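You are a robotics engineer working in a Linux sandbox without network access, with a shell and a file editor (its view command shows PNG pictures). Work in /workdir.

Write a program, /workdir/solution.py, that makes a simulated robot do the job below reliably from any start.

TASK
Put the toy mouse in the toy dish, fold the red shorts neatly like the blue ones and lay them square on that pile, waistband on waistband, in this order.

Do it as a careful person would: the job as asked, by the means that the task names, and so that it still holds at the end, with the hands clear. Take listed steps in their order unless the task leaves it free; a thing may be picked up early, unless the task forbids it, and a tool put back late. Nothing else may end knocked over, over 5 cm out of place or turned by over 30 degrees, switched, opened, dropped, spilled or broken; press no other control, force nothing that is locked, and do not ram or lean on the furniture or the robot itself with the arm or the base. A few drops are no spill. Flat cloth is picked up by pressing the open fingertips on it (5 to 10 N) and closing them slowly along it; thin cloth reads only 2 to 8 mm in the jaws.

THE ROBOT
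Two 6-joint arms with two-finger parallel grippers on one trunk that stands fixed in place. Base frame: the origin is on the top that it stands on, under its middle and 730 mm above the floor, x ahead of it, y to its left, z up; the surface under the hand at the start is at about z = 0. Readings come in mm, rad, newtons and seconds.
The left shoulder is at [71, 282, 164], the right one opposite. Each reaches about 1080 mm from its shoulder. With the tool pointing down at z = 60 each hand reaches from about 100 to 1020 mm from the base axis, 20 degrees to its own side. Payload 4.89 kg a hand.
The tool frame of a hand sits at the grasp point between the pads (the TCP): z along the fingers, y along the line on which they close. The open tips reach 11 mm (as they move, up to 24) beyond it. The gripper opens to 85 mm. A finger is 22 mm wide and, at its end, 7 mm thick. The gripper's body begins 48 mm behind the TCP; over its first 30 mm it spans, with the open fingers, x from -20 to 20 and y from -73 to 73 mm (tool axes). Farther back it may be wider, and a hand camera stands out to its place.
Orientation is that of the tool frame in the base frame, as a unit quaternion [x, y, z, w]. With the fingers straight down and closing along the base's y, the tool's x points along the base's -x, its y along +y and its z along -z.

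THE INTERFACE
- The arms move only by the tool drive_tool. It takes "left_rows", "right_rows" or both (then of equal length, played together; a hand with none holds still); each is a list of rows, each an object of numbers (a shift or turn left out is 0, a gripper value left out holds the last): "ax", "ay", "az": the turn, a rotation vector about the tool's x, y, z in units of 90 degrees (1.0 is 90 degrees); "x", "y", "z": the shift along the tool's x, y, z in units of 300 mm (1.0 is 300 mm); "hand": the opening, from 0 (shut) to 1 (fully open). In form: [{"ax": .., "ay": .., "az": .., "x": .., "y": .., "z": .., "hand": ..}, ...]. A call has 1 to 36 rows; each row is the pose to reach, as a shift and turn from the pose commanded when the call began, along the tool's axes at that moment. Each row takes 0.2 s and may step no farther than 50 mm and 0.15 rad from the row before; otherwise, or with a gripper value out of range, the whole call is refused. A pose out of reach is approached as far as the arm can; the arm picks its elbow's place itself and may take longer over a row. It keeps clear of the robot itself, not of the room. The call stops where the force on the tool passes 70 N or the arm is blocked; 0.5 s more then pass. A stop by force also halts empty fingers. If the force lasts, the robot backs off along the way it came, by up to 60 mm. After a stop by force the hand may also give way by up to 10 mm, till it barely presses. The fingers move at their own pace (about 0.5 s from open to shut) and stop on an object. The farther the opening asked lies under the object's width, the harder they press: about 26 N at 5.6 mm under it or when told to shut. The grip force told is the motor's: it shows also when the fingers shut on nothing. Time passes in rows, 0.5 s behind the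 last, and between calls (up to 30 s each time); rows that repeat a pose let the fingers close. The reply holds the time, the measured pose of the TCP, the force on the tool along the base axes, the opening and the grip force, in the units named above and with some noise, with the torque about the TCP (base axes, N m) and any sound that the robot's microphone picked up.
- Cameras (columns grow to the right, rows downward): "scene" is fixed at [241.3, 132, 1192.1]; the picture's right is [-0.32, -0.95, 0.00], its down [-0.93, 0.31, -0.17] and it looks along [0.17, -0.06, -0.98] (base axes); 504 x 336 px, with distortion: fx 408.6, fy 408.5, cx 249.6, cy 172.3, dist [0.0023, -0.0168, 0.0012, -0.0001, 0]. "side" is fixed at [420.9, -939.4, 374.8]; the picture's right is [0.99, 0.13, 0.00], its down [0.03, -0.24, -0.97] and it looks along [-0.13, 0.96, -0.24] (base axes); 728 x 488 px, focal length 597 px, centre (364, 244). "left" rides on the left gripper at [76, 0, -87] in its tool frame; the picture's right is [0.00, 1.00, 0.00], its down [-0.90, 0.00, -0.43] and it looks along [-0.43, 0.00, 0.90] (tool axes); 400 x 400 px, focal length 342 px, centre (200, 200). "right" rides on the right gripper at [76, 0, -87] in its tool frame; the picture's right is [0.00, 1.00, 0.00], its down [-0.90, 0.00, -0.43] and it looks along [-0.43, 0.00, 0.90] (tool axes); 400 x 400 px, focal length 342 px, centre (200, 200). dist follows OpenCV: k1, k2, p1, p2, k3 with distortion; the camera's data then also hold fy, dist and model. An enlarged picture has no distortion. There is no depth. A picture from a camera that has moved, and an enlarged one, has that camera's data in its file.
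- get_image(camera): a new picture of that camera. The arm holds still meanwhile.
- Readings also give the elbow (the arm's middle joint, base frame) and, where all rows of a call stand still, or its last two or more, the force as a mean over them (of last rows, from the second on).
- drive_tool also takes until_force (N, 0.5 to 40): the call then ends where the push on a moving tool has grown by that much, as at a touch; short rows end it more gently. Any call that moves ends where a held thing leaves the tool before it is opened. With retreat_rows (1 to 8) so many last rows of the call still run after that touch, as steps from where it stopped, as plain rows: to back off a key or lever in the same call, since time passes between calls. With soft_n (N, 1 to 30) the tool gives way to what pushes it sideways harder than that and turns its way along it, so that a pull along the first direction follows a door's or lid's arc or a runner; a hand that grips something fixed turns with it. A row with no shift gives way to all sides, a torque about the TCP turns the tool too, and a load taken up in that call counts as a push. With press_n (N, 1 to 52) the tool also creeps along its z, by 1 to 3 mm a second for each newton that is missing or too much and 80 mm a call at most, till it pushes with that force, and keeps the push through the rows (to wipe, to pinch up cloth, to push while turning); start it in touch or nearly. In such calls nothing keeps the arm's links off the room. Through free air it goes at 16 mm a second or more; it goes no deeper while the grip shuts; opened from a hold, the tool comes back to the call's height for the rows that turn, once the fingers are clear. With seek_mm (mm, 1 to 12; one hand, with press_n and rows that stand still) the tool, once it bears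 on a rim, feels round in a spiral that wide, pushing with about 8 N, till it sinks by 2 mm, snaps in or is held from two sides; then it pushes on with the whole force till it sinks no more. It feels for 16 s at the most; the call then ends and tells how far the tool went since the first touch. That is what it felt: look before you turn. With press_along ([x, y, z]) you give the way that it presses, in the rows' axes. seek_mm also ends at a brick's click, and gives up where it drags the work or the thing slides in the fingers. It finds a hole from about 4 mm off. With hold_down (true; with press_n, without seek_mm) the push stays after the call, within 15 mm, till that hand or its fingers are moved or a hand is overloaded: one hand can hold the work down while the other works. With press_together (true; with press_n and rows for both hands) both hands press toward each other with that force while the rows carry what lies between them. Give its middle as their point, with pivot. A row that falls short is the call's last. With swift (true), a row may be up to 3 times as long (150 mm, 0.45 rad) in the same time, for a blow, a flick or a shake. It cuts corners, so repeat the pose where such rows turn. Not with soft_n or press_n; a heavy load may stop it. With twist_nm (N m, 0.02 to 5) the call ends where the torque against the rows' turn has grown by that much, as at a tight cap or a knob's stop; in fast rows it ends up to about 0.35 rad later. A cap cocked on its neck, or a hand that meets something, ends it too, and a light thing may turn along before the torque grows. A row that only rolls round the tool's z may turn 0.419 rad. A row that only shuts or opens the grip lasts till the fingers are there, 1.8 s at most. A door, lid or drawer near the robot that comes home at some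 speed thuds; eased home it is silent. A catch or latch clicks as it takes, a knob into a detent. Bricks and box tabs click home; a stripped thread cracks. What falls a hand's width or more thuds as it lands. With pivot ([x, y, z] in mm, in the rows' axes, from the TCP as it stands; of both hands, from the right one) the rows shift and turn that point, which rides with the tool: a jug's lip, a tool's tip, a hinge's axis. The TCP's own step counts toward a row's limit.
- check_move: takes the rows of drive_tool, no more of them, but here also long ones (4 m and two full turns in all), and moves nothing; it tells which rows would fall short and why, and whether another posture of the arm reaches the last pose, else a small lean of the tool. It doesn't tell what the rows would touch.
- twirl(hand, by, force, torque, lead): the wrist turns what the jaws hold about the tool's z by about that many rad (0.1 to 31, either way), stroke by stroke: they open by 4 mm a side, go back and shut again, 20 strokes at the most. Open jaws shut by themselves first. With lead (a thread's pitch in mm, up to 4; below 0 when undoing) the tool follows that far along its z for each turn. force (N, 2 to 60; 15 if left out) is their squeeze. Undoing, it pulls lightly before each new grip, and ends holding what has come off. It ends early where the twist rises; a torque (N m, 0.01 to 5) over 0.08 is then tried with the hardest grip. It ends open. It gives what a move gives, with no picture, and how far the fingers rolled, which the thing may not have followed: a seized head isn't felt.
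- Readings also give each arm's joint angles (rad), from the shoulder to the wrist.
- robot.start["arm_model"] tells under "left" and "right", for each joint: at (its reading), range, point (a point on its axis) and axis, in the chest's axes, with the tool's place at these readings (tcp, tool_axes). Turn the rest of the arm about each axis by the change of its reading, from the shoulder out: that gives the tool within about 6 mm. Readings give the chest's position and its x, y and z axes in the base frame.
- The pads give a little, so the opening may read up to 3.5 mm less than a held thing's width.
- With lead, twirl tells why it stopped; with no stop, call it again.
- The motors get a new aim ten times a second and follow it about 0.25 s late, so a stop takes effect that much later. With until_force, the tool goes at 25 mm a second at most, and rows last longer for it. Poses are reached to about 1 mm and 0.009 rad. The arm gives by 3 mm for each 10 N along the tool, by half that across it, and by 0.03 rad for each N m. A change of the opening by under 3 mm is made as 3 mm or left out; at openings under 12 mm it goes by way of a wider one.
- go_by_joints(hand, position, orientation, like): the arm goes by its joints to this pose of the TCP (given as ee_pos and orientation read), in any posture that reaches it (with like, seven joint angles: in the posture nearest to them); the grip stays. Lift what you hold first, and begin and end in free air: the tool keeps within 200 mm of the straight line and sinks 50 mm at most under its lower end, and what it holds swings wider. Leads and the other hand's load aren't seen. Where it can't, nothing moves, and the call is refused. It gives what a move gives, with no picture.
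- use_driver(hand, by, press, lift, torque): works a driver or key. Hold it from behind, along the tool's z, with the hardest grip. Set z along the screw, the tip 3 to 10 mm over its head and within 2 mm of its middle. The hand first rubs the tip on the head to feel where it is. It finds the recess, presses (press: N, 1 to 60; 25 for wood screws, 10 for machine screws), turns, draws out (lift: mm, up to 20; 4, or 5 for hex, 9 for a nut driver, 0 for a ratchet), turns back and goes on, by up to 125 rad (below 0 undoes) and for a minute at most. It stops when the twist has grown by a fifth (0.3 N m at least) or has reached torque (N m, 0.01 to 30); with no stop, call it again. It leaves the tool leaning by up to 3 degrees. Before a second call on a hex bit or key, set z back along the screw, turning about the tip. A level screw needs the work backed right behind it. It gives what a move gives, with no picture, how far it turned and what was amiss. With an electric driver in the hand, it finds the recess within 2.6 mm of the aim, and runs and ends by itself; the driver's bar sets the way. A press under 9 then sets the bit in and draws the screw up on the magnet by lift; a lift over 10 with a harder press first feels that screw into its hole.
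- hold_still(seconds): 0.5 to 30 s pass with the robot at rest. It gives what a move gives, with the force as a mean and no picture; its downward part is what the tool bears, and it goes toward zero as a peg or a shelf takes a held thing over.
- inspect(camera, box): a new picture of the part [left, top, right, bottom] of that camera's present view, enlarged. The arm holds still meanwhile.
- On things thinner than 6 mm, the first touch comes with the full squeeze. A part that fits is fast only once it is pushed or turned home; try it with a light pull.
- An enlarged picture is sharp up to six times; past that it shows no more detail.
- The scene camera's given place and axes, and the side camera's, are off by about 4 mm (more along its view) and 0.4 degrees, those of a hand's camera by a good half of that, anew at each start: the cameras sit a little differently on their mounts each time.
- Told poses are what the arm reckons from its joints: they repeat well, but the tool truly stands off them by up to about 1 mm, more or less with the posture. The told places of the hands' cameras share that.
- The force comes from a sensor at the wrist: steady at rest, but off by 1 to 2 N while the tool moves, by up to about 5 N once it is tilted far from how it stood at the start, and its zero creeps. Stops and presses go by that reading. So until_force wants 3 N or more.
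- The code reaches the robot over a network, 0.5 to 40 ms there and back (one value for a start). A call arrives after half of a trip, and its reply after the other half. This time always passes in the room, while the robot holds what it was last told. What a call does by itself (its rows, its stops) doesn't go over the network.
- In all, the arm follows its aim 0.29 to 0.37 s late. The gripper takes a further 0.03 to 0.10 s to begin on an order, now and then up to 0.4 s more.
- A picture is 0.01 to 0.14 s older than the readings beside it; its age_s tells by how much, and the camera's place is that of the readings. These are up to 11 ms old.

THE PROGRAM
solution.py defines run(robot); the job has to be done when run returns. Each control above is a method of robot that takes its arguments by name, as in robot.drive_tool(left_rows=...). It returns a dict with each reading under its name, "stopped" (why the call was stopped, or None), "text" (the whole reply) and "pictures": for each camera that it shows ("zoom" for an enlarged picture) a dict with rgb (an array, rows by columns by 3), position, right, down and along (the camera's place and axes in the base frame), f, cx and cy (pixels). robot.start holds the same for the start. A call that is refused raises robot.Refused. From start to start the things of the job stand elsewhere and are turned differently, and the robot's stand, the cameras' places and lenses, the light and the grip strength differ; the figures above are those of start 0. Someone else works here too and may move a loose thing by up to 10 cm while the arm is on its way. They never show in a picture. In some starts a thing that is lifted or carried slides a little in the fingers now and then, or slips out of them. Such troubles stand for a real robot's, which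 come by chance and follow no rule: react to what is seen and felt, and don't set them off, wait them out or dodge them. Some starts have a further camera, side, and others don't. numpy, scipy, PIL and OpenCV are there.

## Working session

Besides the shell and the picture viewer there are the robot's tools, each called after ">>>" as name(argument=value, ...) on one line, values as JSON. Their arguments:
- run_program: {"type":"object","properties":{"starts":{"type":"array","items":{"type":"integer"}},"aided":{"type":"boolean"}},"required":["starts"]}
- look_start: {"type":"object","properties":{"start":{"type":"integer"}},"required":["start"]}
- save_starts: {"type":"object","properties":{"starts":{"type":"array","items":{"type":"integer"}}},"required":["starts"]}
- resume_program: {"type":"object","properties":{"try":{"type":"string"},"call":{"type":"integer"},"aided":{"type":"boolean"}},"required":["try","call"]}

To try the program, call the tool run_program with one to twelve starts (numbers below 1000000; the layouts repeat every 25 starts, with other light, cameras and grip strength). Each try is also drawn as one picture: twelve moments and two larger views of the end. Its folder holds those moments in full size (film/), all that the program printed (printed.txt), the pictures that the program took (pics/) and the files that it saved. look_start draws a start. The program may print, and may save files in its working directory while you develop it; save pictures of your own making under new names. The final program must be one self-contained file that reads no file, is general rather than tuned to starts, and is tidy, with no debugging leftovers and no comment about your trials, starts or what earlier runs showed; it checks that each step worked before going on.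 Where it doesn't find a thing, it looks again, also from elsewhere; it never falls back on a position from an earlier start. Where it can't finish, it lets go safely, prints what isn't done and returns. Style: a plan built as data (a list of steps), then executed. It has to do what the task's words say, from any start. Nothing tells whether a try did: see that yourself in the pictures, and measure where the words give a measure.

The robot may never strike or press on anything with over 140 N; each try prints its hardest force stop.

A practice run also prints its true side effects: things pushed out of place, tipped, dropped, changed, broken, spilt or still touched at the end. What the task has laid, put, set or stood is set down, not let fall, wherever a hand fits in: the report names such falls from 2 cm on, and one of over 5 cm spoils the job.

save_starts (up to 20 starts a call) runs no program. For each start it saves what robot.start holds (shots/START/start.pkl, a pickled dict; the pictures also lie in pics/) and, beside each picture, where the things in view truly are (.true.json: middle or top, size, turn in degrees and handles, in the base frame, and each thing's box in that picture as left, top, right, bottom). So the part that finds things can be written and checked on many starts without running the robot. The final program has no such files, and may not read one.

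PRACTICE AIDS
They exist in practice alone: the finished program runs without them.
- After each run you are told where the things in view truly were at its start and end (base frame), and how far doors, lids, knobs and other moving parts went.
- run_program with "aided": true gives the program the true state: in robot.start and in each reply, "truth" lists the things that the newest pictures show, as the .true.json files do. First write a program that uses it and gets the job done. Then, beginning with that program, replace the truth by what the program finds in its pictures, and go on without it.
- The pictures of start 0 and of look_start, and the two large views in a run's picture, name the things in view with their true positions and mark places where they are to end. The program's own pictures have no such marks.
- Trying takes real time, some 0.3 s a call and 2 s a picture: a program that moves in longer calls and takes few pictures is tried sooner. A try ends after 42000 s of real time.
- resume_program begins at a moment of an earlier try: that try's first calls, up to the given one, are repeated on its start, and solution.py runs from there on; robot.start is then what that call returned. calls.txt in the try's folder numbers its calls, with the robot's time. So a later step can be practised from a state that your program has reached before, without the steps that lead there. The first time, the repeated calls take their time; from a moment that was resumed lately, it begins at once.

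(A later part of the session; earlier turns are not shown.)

>>> run_program(starts=[1146,1075,1051,1055,1057,1058,1059,1061,1063,1064,1066,1067])

```text
start 1146: the program ran to its end; ended at 344 s after 188 calls; force stops 0; side effects: none; picture: runs/079_start1146/film.png
truly, at the start (base frame, mm): toy mouse middle [503.0, 955.0, 45.0], turned 127.0 degrees; toy dish top [512.0, 166.0, 4.0], turned 119.0 degrees; red shorts middle [368.0, 549.0, 34.0], its own corners (two of the hem, then the upper outer ends) [[414.0, 542.0, 1.0], [395.0, 670.0, 1.0], [292.0, 661.0, 5.0], [276.0, 512.0, 2.0]], the middle of its top edge [342.0, 623.0, 1.0], 18% lying open; toy dish middle [512.0, 166.0, 15.0], turned 119.0 degrees
truly, at the end (base frame, mm): toy mouse middle [514.0, 163.0, 17.0], turned -60.0 degrees; toy dish top [512.0, 166.0, 4.0], turned 119.0 degrees; red shorts middle [440.0, 939.0, 42.0], its own corners (two of the hem, then the upper outer ends) [[560.0, 1034.0, 34.0], [604.0, 1016.0, 37.0], [465.0, 1094.0, 26.0], [454.0, 1061.0, 62.0]], the middle of its top edge [291.0, 1050.0, 43.0], 30% lying open; label feeder middle [384.0, -510.0, 40.0], turned 90.0 degrees; treat box middle [552.0, -555.0, 18.0], turned 93.0 degrees; toy fish middle [553.0, -465.0, 13.0], turned 175.0 degrees; catnip tin middle [655.0, -555.0, 20.0], turned 90.0 degrees

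start 1075: the program ran to its end; ended at 298 s after 172 calls; force stops 0; side effects: none; picture: runs/079_start1075/film.png
truly, at the start (base frame, mm): toy mouse middle [810.0, 319.0, 45.0], turned 82.0 degrees; toy dish top [244.0, -255.0, 4.0], turned 23.0 degrees; red shorts middle [377.0, 170.0, 34.0], its own corners (two of the hem, then the upper outer ends) [[398.0, 128.0, 1.0], [492.0, 218.0, 1.0], [425.0, 298.0, 5.0], [294.0, 224.0, 2.0]], the middle of its top edge [422.0, 234.0, 1.0], 18% lying open; folded blue shorts middle [780.0, 347.0, 24.0], turned -41.0 degrees; folded blue shorts middle [776.0, 325.0, 8.0], turned -44.0 degrees; toy dish middle [244.0, -255.0, 15.0], turned 23.0 degrees
truly, at the end (base frame, mm): toy mouse middle [239.0, -256.0, 17.0], turned -162.0 degrees; toy dish top [244.0, -255.0, 4.0], turned 23.0 degrees; red shorts middle [756.0, 341.0, 42.0], its own corners (two of the hem, then the upper outer ends) [[921.0, 300.0, 34.0], [922.0, 296.0, 42.0], [882.0, 401.0, 34.0], [846.0, 406.0, 55.0]], the middle of its top edge [759.0, 526.0, 48.0], 29% lying open

start 1051: the program ran to its end; ended at 317 s after 178 calls; force stops 0; side effects: none; picture: runs/079_start1051/film.png
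truly, at the start (base frame, mm): toy mouse middle [751.0, 363.0, 45.0], turned 87.0 degrees; toy dish top [285.0, -269.0, 4.0], turned 5.0 degrees; red shorts middle [343.0, 192.0, 34.0], its own corners (two of the hem, then the upper outer ends) [[355.0, 147.0, 1.0], [466.0, 216.0, 1.0], [416.0, 307.0, 5.0], [273.0, 261.0, 2.0]], the middle of its top edge [400.0, 245.0, 1.0], 18% lying open; folded blue shorts middle [719.0, 389.0, 24.0], turned -37.0 degrees; folded blue shorts middle [716.0, 370.0, 8.0], turned -40.0 degrees; toy dish middle [285.0, -269.0, 15.0], turned 5.0 degrees
truly, at the end (base frame, mm): toy mouse middle [289.0, -268.0, 17.0], turned -175.0 degrees; toy dish top [285.0, -269.0, 4.0], turned 5.0 degrees; red shorts middle [702.0, 383.0, 42.0], its own corners (two of the hem, then the upper outer ends) [[870.0, 356.0, 34.0], [873.0, 332.0, 38.0], [829.0, 472.0, 30.0], [792.0, 458.0, 49.0]], the middle of its top edge [674.0, 566.0, 46.0], 30% lying open

start 1055: the program ran to its end; ended at 273 s after 157 calls; force stops 0; side effects: none; picture: runs/079_start1055/film.png
truly, at the start (base frame, mm): toy mouse middle [387.0, 570.0, 45.0], turned 133.0 degrees; toy dish top [461.0, -193.0, 4.0], turned 77.0 degrees; red shorts middle [326.0, 190.0, 34.0], its own corners (two of the hem, then the upper outer ends) [[373.0, 187.0, 1.0], [344.0, 314.0, 1.0], [242.0, 297.0, 5.0], [238.0, 147.0, 2.0]], the middle of its top edge [295.0, 262.0, 1.0], 18% lying open; toy dish middle [461.0, -193.0, 15.0], turned 77.0 degrees
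truly, at the end (base frame, mm): toy mouse middle [456.0, -193.0, 17.0], turned -102.0 degrees; toy dish top [461.0, -193.0, 4.0], turned 77.0 degrees; red shorts middle [330.0, 546.0, 42.0], its own corners (two of the hem, then the upper outer ends) [[440.0, 655.0, 45.0], [463.0, 648.0, 46.0], [369.0, 694.0, 43.0], [352.0, 657.0, 51.0]], the middle of its top edge [188.0, 665.0, 45.0], 28% lying open; folded blue shorts middle [346.0, 564.0, 24.0], turned 9.0 degrees; folded blue shorts middle [357.0, 549.0, 8.0], turned 7.0 degrees; toy fish middle [503.0, -815.0, 13.0], turned 175.0 degrees; label feeder middle [334.0, -860.0, 40.0], turned 90.0 degrees; pate can middle [605.0, -815.0, 17.0], turned 90.0 degrees

start 1057: the program ran to its end; ended at 281 s after 170 calls; force stops 0; side effects: none; picture: runs/079_start1057/film.png
truly, at the start (base frame, mm): toy mouse middle [779.0, 299.0, 45.0], turned 83.0 degrees; toy dish top [285.0, -175.0, 4.0], turned 74.0 degrees; red shorts middle [364.0, 177.0, 34.0], its own corners (two of the hem, then the upper outer ends) [[382.0, 134.0, 1.0], [481.0, 219.0, 1.0], [419.0, 302.0, 5.0], [284.0, 235.0, 2.0]], the middle of its top edge [412.0, 238.0, 1.0], 18% lying open; toy dish middle [285.0, -175.0, 15.0], turned 74.0 degrees
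truly, at the end (base frame, mm): toy mouse middle [287.0, -181.0, 17.0], turned -105.0 degrees; toy dish top [285.0, -175.0, 4.0], turned 74.0 degrees; red shorts middle [735.0, 331.0, 42.0], its own corners (two of the hem, then the upper outer ends) [[895.0, 305.0, 43.0], [895.0, 266.0, 37.0], [859.0, 414.0, 28.0], [827.0, 384.0, 49.0]], the middle of its top edge [732.0, 518.0, 46.0], 30% lying open

start 1058: the program ran to its end; ended at 286 s after 163 calls; force stops 0; side effects: none; picture: runs/079_start1058/film.png
truly, at the start (base frame, mm): toy mouse middle [566.0, 360.0, 45.0], turned 133.0 degrees; toy dish top [662.0, -345.0, 4.0], turned 123.0 degrees; red shorts middle [354.0, -32.0, 34.0], its own corners (two of the hem, then the upper outer ends) [[396.0, -51.0, 1.0], [414.0, 78.0, 1.0], [312.0, 98.0, 5.0], [256.0, -41.0, 2.0]], the middle of its top edge [349.0, 46.0, 1.0], 18% lying open; folded blue shorts middle [526.0, 355.0, 24.0], turned 9.0 degrees; folded blue shorts middle [536.0, 339.0, 8.0], turned 6.0 degrees; toy dish middle [662.0, -345.0, 15.0], turned 123.0 degrees
truly, at the end (base frame, mm): toy mouse middle [660.0, -345.0, 17.0], turned -56.0 degrees; toy dish top [662.0, -345.0, 4.0], turned 123.0 degrees; red shorts middle [509.0, 343.0, 42.0], its own corners (two of the hem, then the upper outer ends) [[648.0, 449.0, 40.0], [640.0, 430.0, 58.0], [530.0, 489.0, 34.0], [538.0, 462.0, 61.0]], the middle of its top edge [380.0, 461.0, 45.0], 29% lying open

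start 1059: the program ran to its end; ended at 292 s after 165 calls; force stops 0; side effects: none; picture: runs/079_start1059/film.png
truly, at the start (base frame, mm): toy mouse middle [423.0, 424.0, 45.0], turned 136.0 degrees; toy dish top [600.0, -395.0, 4.0], turned 109.0 degrees; red shorts middle [337.0, 25.0, 34.0], its own corners (two of the hem, then the upper outer ends) [[382.0, 12.0, 1.0], [379.0, 142.0, 1.0], [275.0, 146.0, 5.0], [242.0, 0.0, 2.0]], the middle of its top edge [320.0, 101.0, 1.0], 18% lying open; folded blue shorts middle [383.0, 417.0, 24.0], turned 12.0 degrees; folded blue shorts middle [392.0, 403.0, 8.0], turned 9.0 degrees; toy dish middle [600.0, -395.0, 15.0], turned 109.0 degrees
truly, at the end (base frame, mm): toy mouse middle [599.0, -391.0, 17.0], turned 109.0 degrees; toy dish top [600.0, -395.0, 4.0], turned 109.0 degrees; red shorts middle [365.0, 404.0, 42.0], its own corners (two of the hem, then the upper outer ends) [[496.0, 512.0, 34.0], [512.0, 495.0, 42.0], [373.0, 547.0, 33.0], [366.0, 524.0, 54.0]], the middle of its top edge [216.0, 512.0, 52.0], 29% lying open; folded blue shorts middle [383.0, 417.0, 24.0], turned 12.0 degrees; folded blue shorts middle [392.0, 403.0, 8.0], turned 9.0 degrees

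start 1061: the program ran to its end; ended at 286 s after 165 calls; force stops 0; side effects: none; picture: runs/079_start1061/film.png
truly, at the start (base frame, mm): toy mouse middle [777.0, 382.0, 45.0], turned 81.0 degrees; toy dish top [282.0, -266.0, 4.0], turned 51.0 degrees; red shorts middle [406.0, 170.0, 34.0], its own corners (two of the hem, then the upper outer ends) [[435.0, 134.0, 1.0], [508.0, 242.0, 1.0], [425.0, 305.0, 5.0], [314.0, 204.0, 2.0]], the middle of its top edge [436.0, 242.0, 1.0], 18% lying open; folded blue shorts middle [747.0, 410.0, 24.0], turned -43.0 degrees; folded blue shorts middle [744.0, 387.0, 8.0], turned -46.0 degrees; toy dish middle [282.0, -266.0, 15.0], turned 51.0 degrees
truly, at the end (base frame, mm): toy mouse middle [280.0, -264.0, 17.0], turned -129.0 degrees; toy dish top [282.0, -266.0, 4.0], turned 51.0 degrees; red shorts middle [726.0, 408.0, 42.0], its own corners (two of the hem, then the upper outer ends) [[893.0, 364.0, 35.0], [889.0, 344.0, 41.0], [850.0, 480.0, 34.0], [824.0, 470.0, 50.0]], the middle of its top edge [712.0, 595.0, 49.0], 30% lying open

start 1063: the program ran to its end; ended at 253 s after 146 calls; force stops 0; side effects: none; picture: runs/079_start1063/film.png
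truly, at the start (base frame, mm): toy mouse middle [733.0, 312.0, 45.0], turned 75.0 degrees; toy dish top [205.0, -232.0, 4.0], turned 19.0 degrees; red shorts middle [334.0, 111.0, 34.0], its own corners (two of the hem, then the upper outer ends) [[369.0, 80.0, 1.0], [424.0, 198.0, 1.0], [332.0, 247.0, 5.0], [238.0, 131.0, 2.0]], the middle of its top edge [353.0, 187.0, 1.0], 18% lying open; folded blue shorts middle [707.0, 344.0, 24.0], turned -49.0 degrees; folded blue shorts middle [697.0, 325.0, 8.0], turned -52.0 degrees
truly, at the end (base frame, mm): toy mouse middle [199.0, -232.0, 17.0], turned -161.0 degrees; toy dish top [205.0, -232.0, 4.0], turned 19.0 degrees; red shorts middle [684.0, 350.0, 43.0], its own corners (two of the hem, then the upper outer ends) [[842.0, 295.0, 44.0], [835.0, 272.0, 42.0], [822.0, 404.0, 34.0], [801.0, 402.0, 56.0]], the middle of its top edge [706.0, 530.0, 43.0], 29% lying open

start 1064: the program ran to its end; ended at 308 s after 173 calls; force stops 0; side effects: none; picture: runs/079_start1064/film.png
truly, at the start (base frame, mm): toy mouse middle [694.0, 326.0, 45.0], turned 69.0 degrees; toy dish top [276.0, -254.0, 4.0], turned 19.0 degrees; red shorts middle [323.0, 151.0, 34.0], its own corners (two of the hem, then the upper outer ends) [[355.0, 117.0, 1.0], [419.0, 231.0, 1.0], [331.0, 287.0, 5.0], [228.0, 178.0, 2.0]], the middle of its top edge [347.0, 225.0, 1.0], 18% lying open; folded blue shorts middle [671.0, 360.0, 24.0], turned -54.0 degrees; folded blue shorts middle [660.0, 346.0, 8.0], turned -57.0 degrees; toy dish middle [276.0, -254.0, 15.0], turned 19.0 degrees
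truly, at the end (base frame, mm): toy mouse middle [275.0, -252.0, 19.0], turned -161.0 degrees; toy dish top [276.0, -254.0, 4.0], turned 19.0 degrees; red shorts middle [646.0, 364.0, 42.0], its own corners (two of the hem, then the upper outer ends) [[797.0, 288.0, 34.0], [795.0, 277.0, 41.0], [792.0, 404.0, 41.0], [764.0, 404.0, 45.0]], the middle of its top edge [683.0, 551.0, 43.0], 30% lying open
Could not carry the mouse to the dish: a move ended short (stopped in row 28 (left hand): the held thing left the tool; the commanded pose is now the measured one).

start 1066: the program ran to its end; ended at 282 s after 159 calls; force stops 0; side effects: none; picture: runs/079_start1066/film.png
truly, at the start (base frame, mm): toy mouse middle [631.0, 322.0, 45.0], turned 87.0 degrees; toy dish top [251.0, -274.0, 4.0], turned 11.0 degrees; red shorts middle [253.0, 138.0, 34.0], its own corners (two of the hem, then the upper outer ends) [[282.0, 101.0, 1.0], [357.0, 207.0, 1.0], [276.0, 273.0, 5.0], [162.0, 175.0, 2.0]], the middle of its top edge [286.0, 210.0, 1.0], 18% lying open; folded blue shorts middle [598.0, 348.0, 24.0], turned -37.0 degrees; folded blue shorts middle [595.0, 329.0, 8.0], turned -40.0 degrees
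truly, at the end (base frame, mm): toy mouse middle [247.0, -274.0, 17.0], turned -168.0 degrees; toy dish top [251.0, -274.0, 4.0], turned 11.0 degrees; red shorts middle [581.0, 353.0, 42.0], its own corners (two of the hem, then the upper outer ends) [[750.0, 324.0, 35.0], [748.0, 297.0, 39.0], [693.0, 445.0, 31.0], [672.0, 408.0, 50.0]], the middle of its top edge [567.0, 537.0, 46.0], 30% lying open

start 1067: the program ran to its end; ended at 271 s after 155 calls; force stops 0; side effects: none; picture: runs/079_start1067/film.png
truly, at the start (base frame, mm): toy mouse middle [748.0, 448.0, 45.0], turned 85.0 degrees; toy dish top [235.0, -236.0, 4.0], turned 53.0 degrees; red shorts middle [422.0, 197.0, 34.0], its own corners (two of the hem, then the upper outer ends) [[455.0, 163.0, 1.0], [518.0, 277.0, 1.0], [430.0, 333.0, 5.0], [328.0, 223.0, 2.0]], the middle of its top edge [447.0, 271.0, 1.0], 18% lying open; folded blue shorts middle [716.0, 475.0, 24.0], turned -38.0 degrees
truly, at the end (base frame, mm): toy mouse middle [229.0, -235.0, 17.0], turned 53.0 degrees; toy dish top [235.0, -236.0, 4.0], turned 53.0 degrees; red shorts middle [698.0, 480.0, 42.0], its own corners (two of the hem, then the upper outer ends) [[864.0, 447.0, 35.0], [861.0, 422.0, 44.0], [818.0, 575.0, 29.0], [783.0, 552.0, 50.0]], the middle of its top edge [677.0, 668.0, 45.0], 30% lying open
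```

```bash
cd /workdir && python3 dev/judge.py 4 79
```

```text
79 1051 r 4..319 w 6..281 size 315 x 275 band r 7..196 turn 1.0 crease 0.00
79 1055 r 2..295 w 4..273 size 293 x 269 band r 7..197 turn 1.7 crease 0.00
79 1057 r 8..316 w 13..287 size 308 x 274 band r 9..195 turn 0.9 crease 0.00
79 1058 r 2..296 w 7..279 size 294 x 272 band r 6..205 turn 0.1 crease 0.00
79 1059 r -5..304 w 7..277 size 309 x 270 band r -5..182 turn 1.1 crease 0.00
79 1061 r 6..321 w 4..273 size 315 x 269 band r 7..198 turn 1.3 crease 0.01
79 1063 r -0..297 w 3..277 size 297 x 274 band r 1..189 turn -0.2 crease 0.00
79 1064 r 1..306 w -2..271 size 305 x 273 band r 2..191 turn 0.4 crease 0.02
79 1066 r 2..316 w 14..289 size 314 x 275 band r 2..193 turn 0.7 crease 0.00
79 1067 r 2..310 w 6..284 size 308 x 278 band r 2..187 turn 1.4 crease 0.00
79 1075 r 4..309 w -7..256 size 305 x 263 band r 13..204 turn 1.1 crease 0.00
79 1146 r -6..312 w -7..273 size 318 x 280 band r -6..184 turn 5.7 crease 0.00
```

View /workdir/v/a.png

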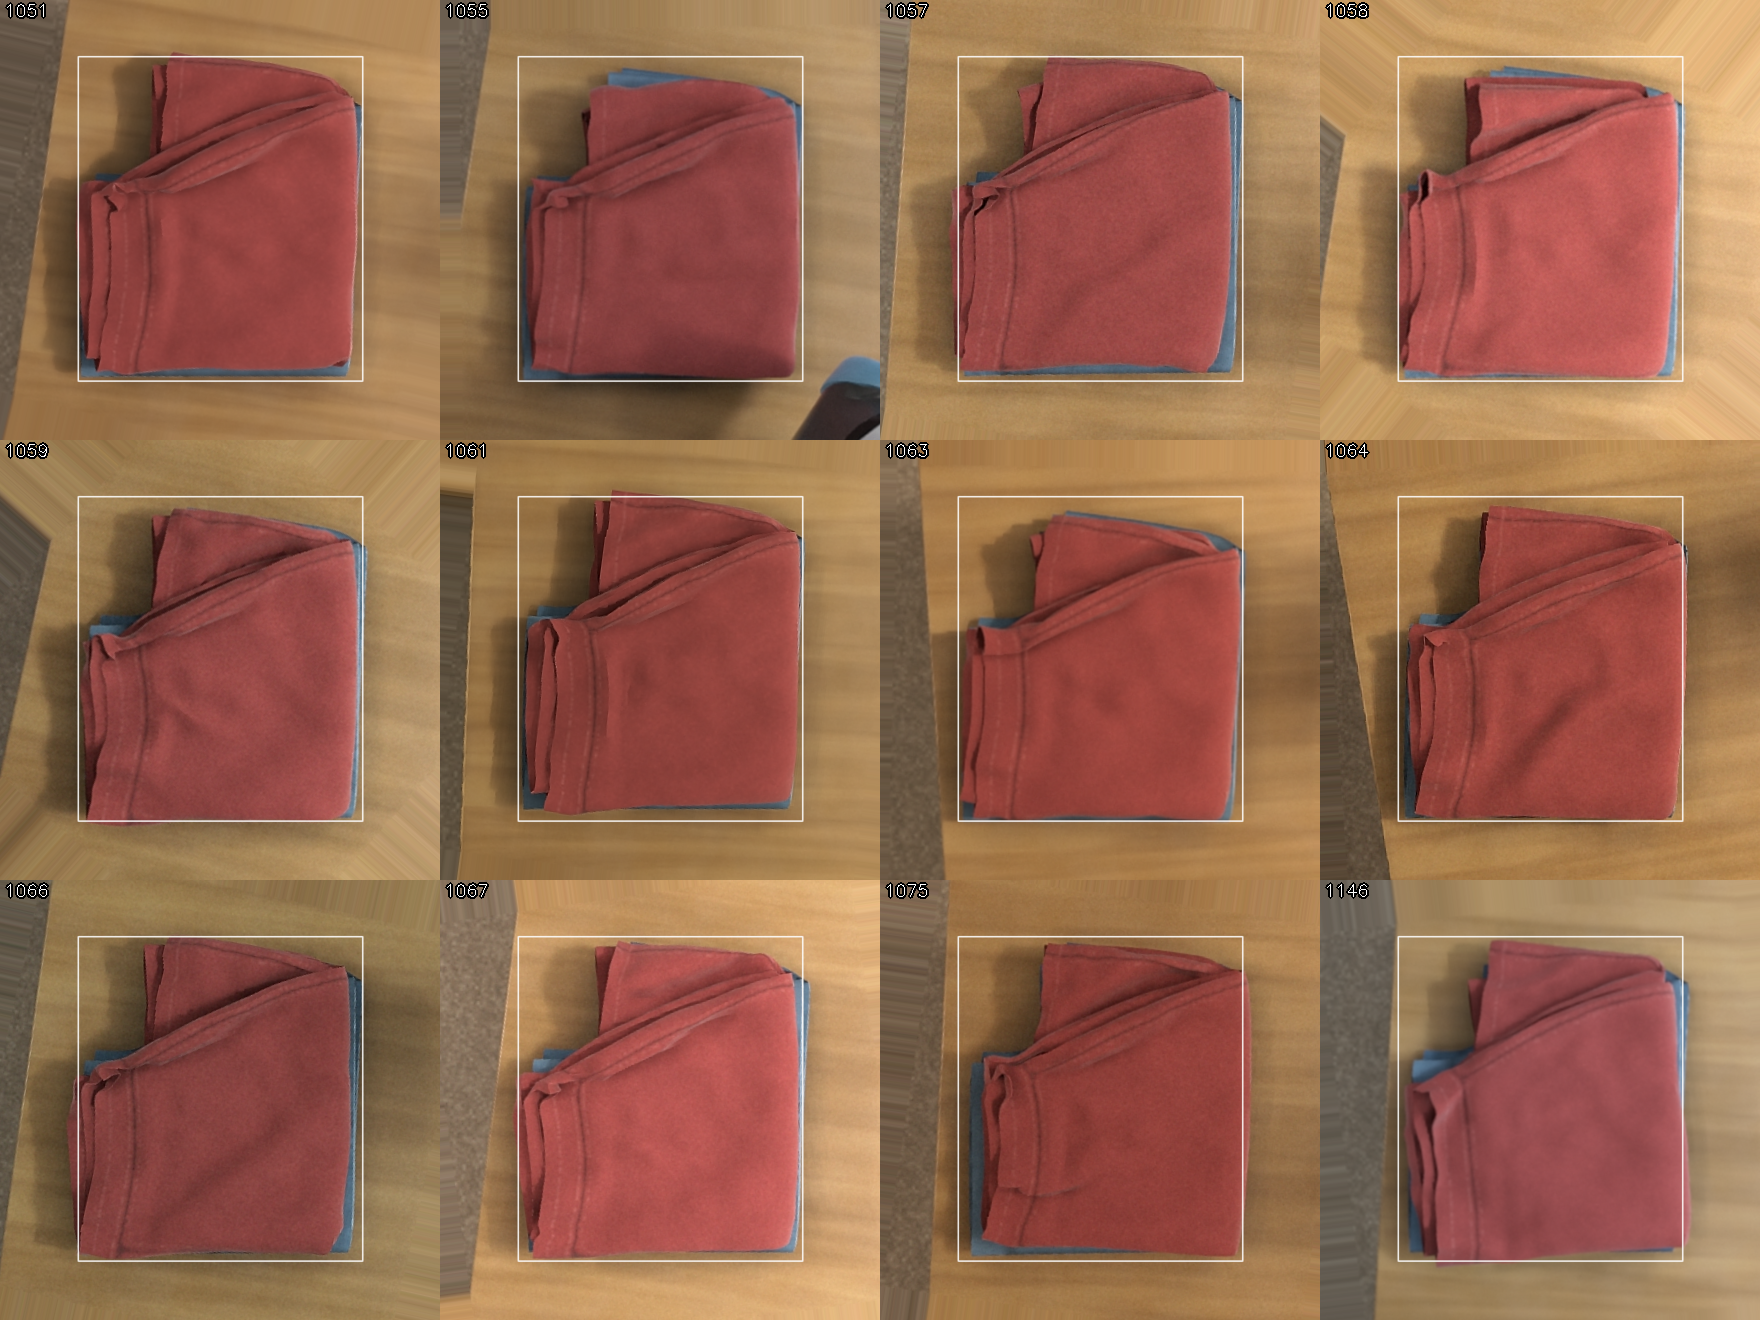

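```bash
cd /workdir && cmp solution.py <(cat src/[a-y]_*.py) && echo same && cmp solution.py <(cat bak/src_079/[a-y]_*.py) && echo same_as_079 && wc -l solution.py && python3 -m py_compile solution.py && echo compiled && grep -nE "open\(|imwrite|np\.save|\.save\(|truth|pickle|imread" solution.py; grep -niE "trial|start [0-9]|run [0-9]|debug" solution.py
```

```text
same
same_as_079
1860 solution.py
compiled
```

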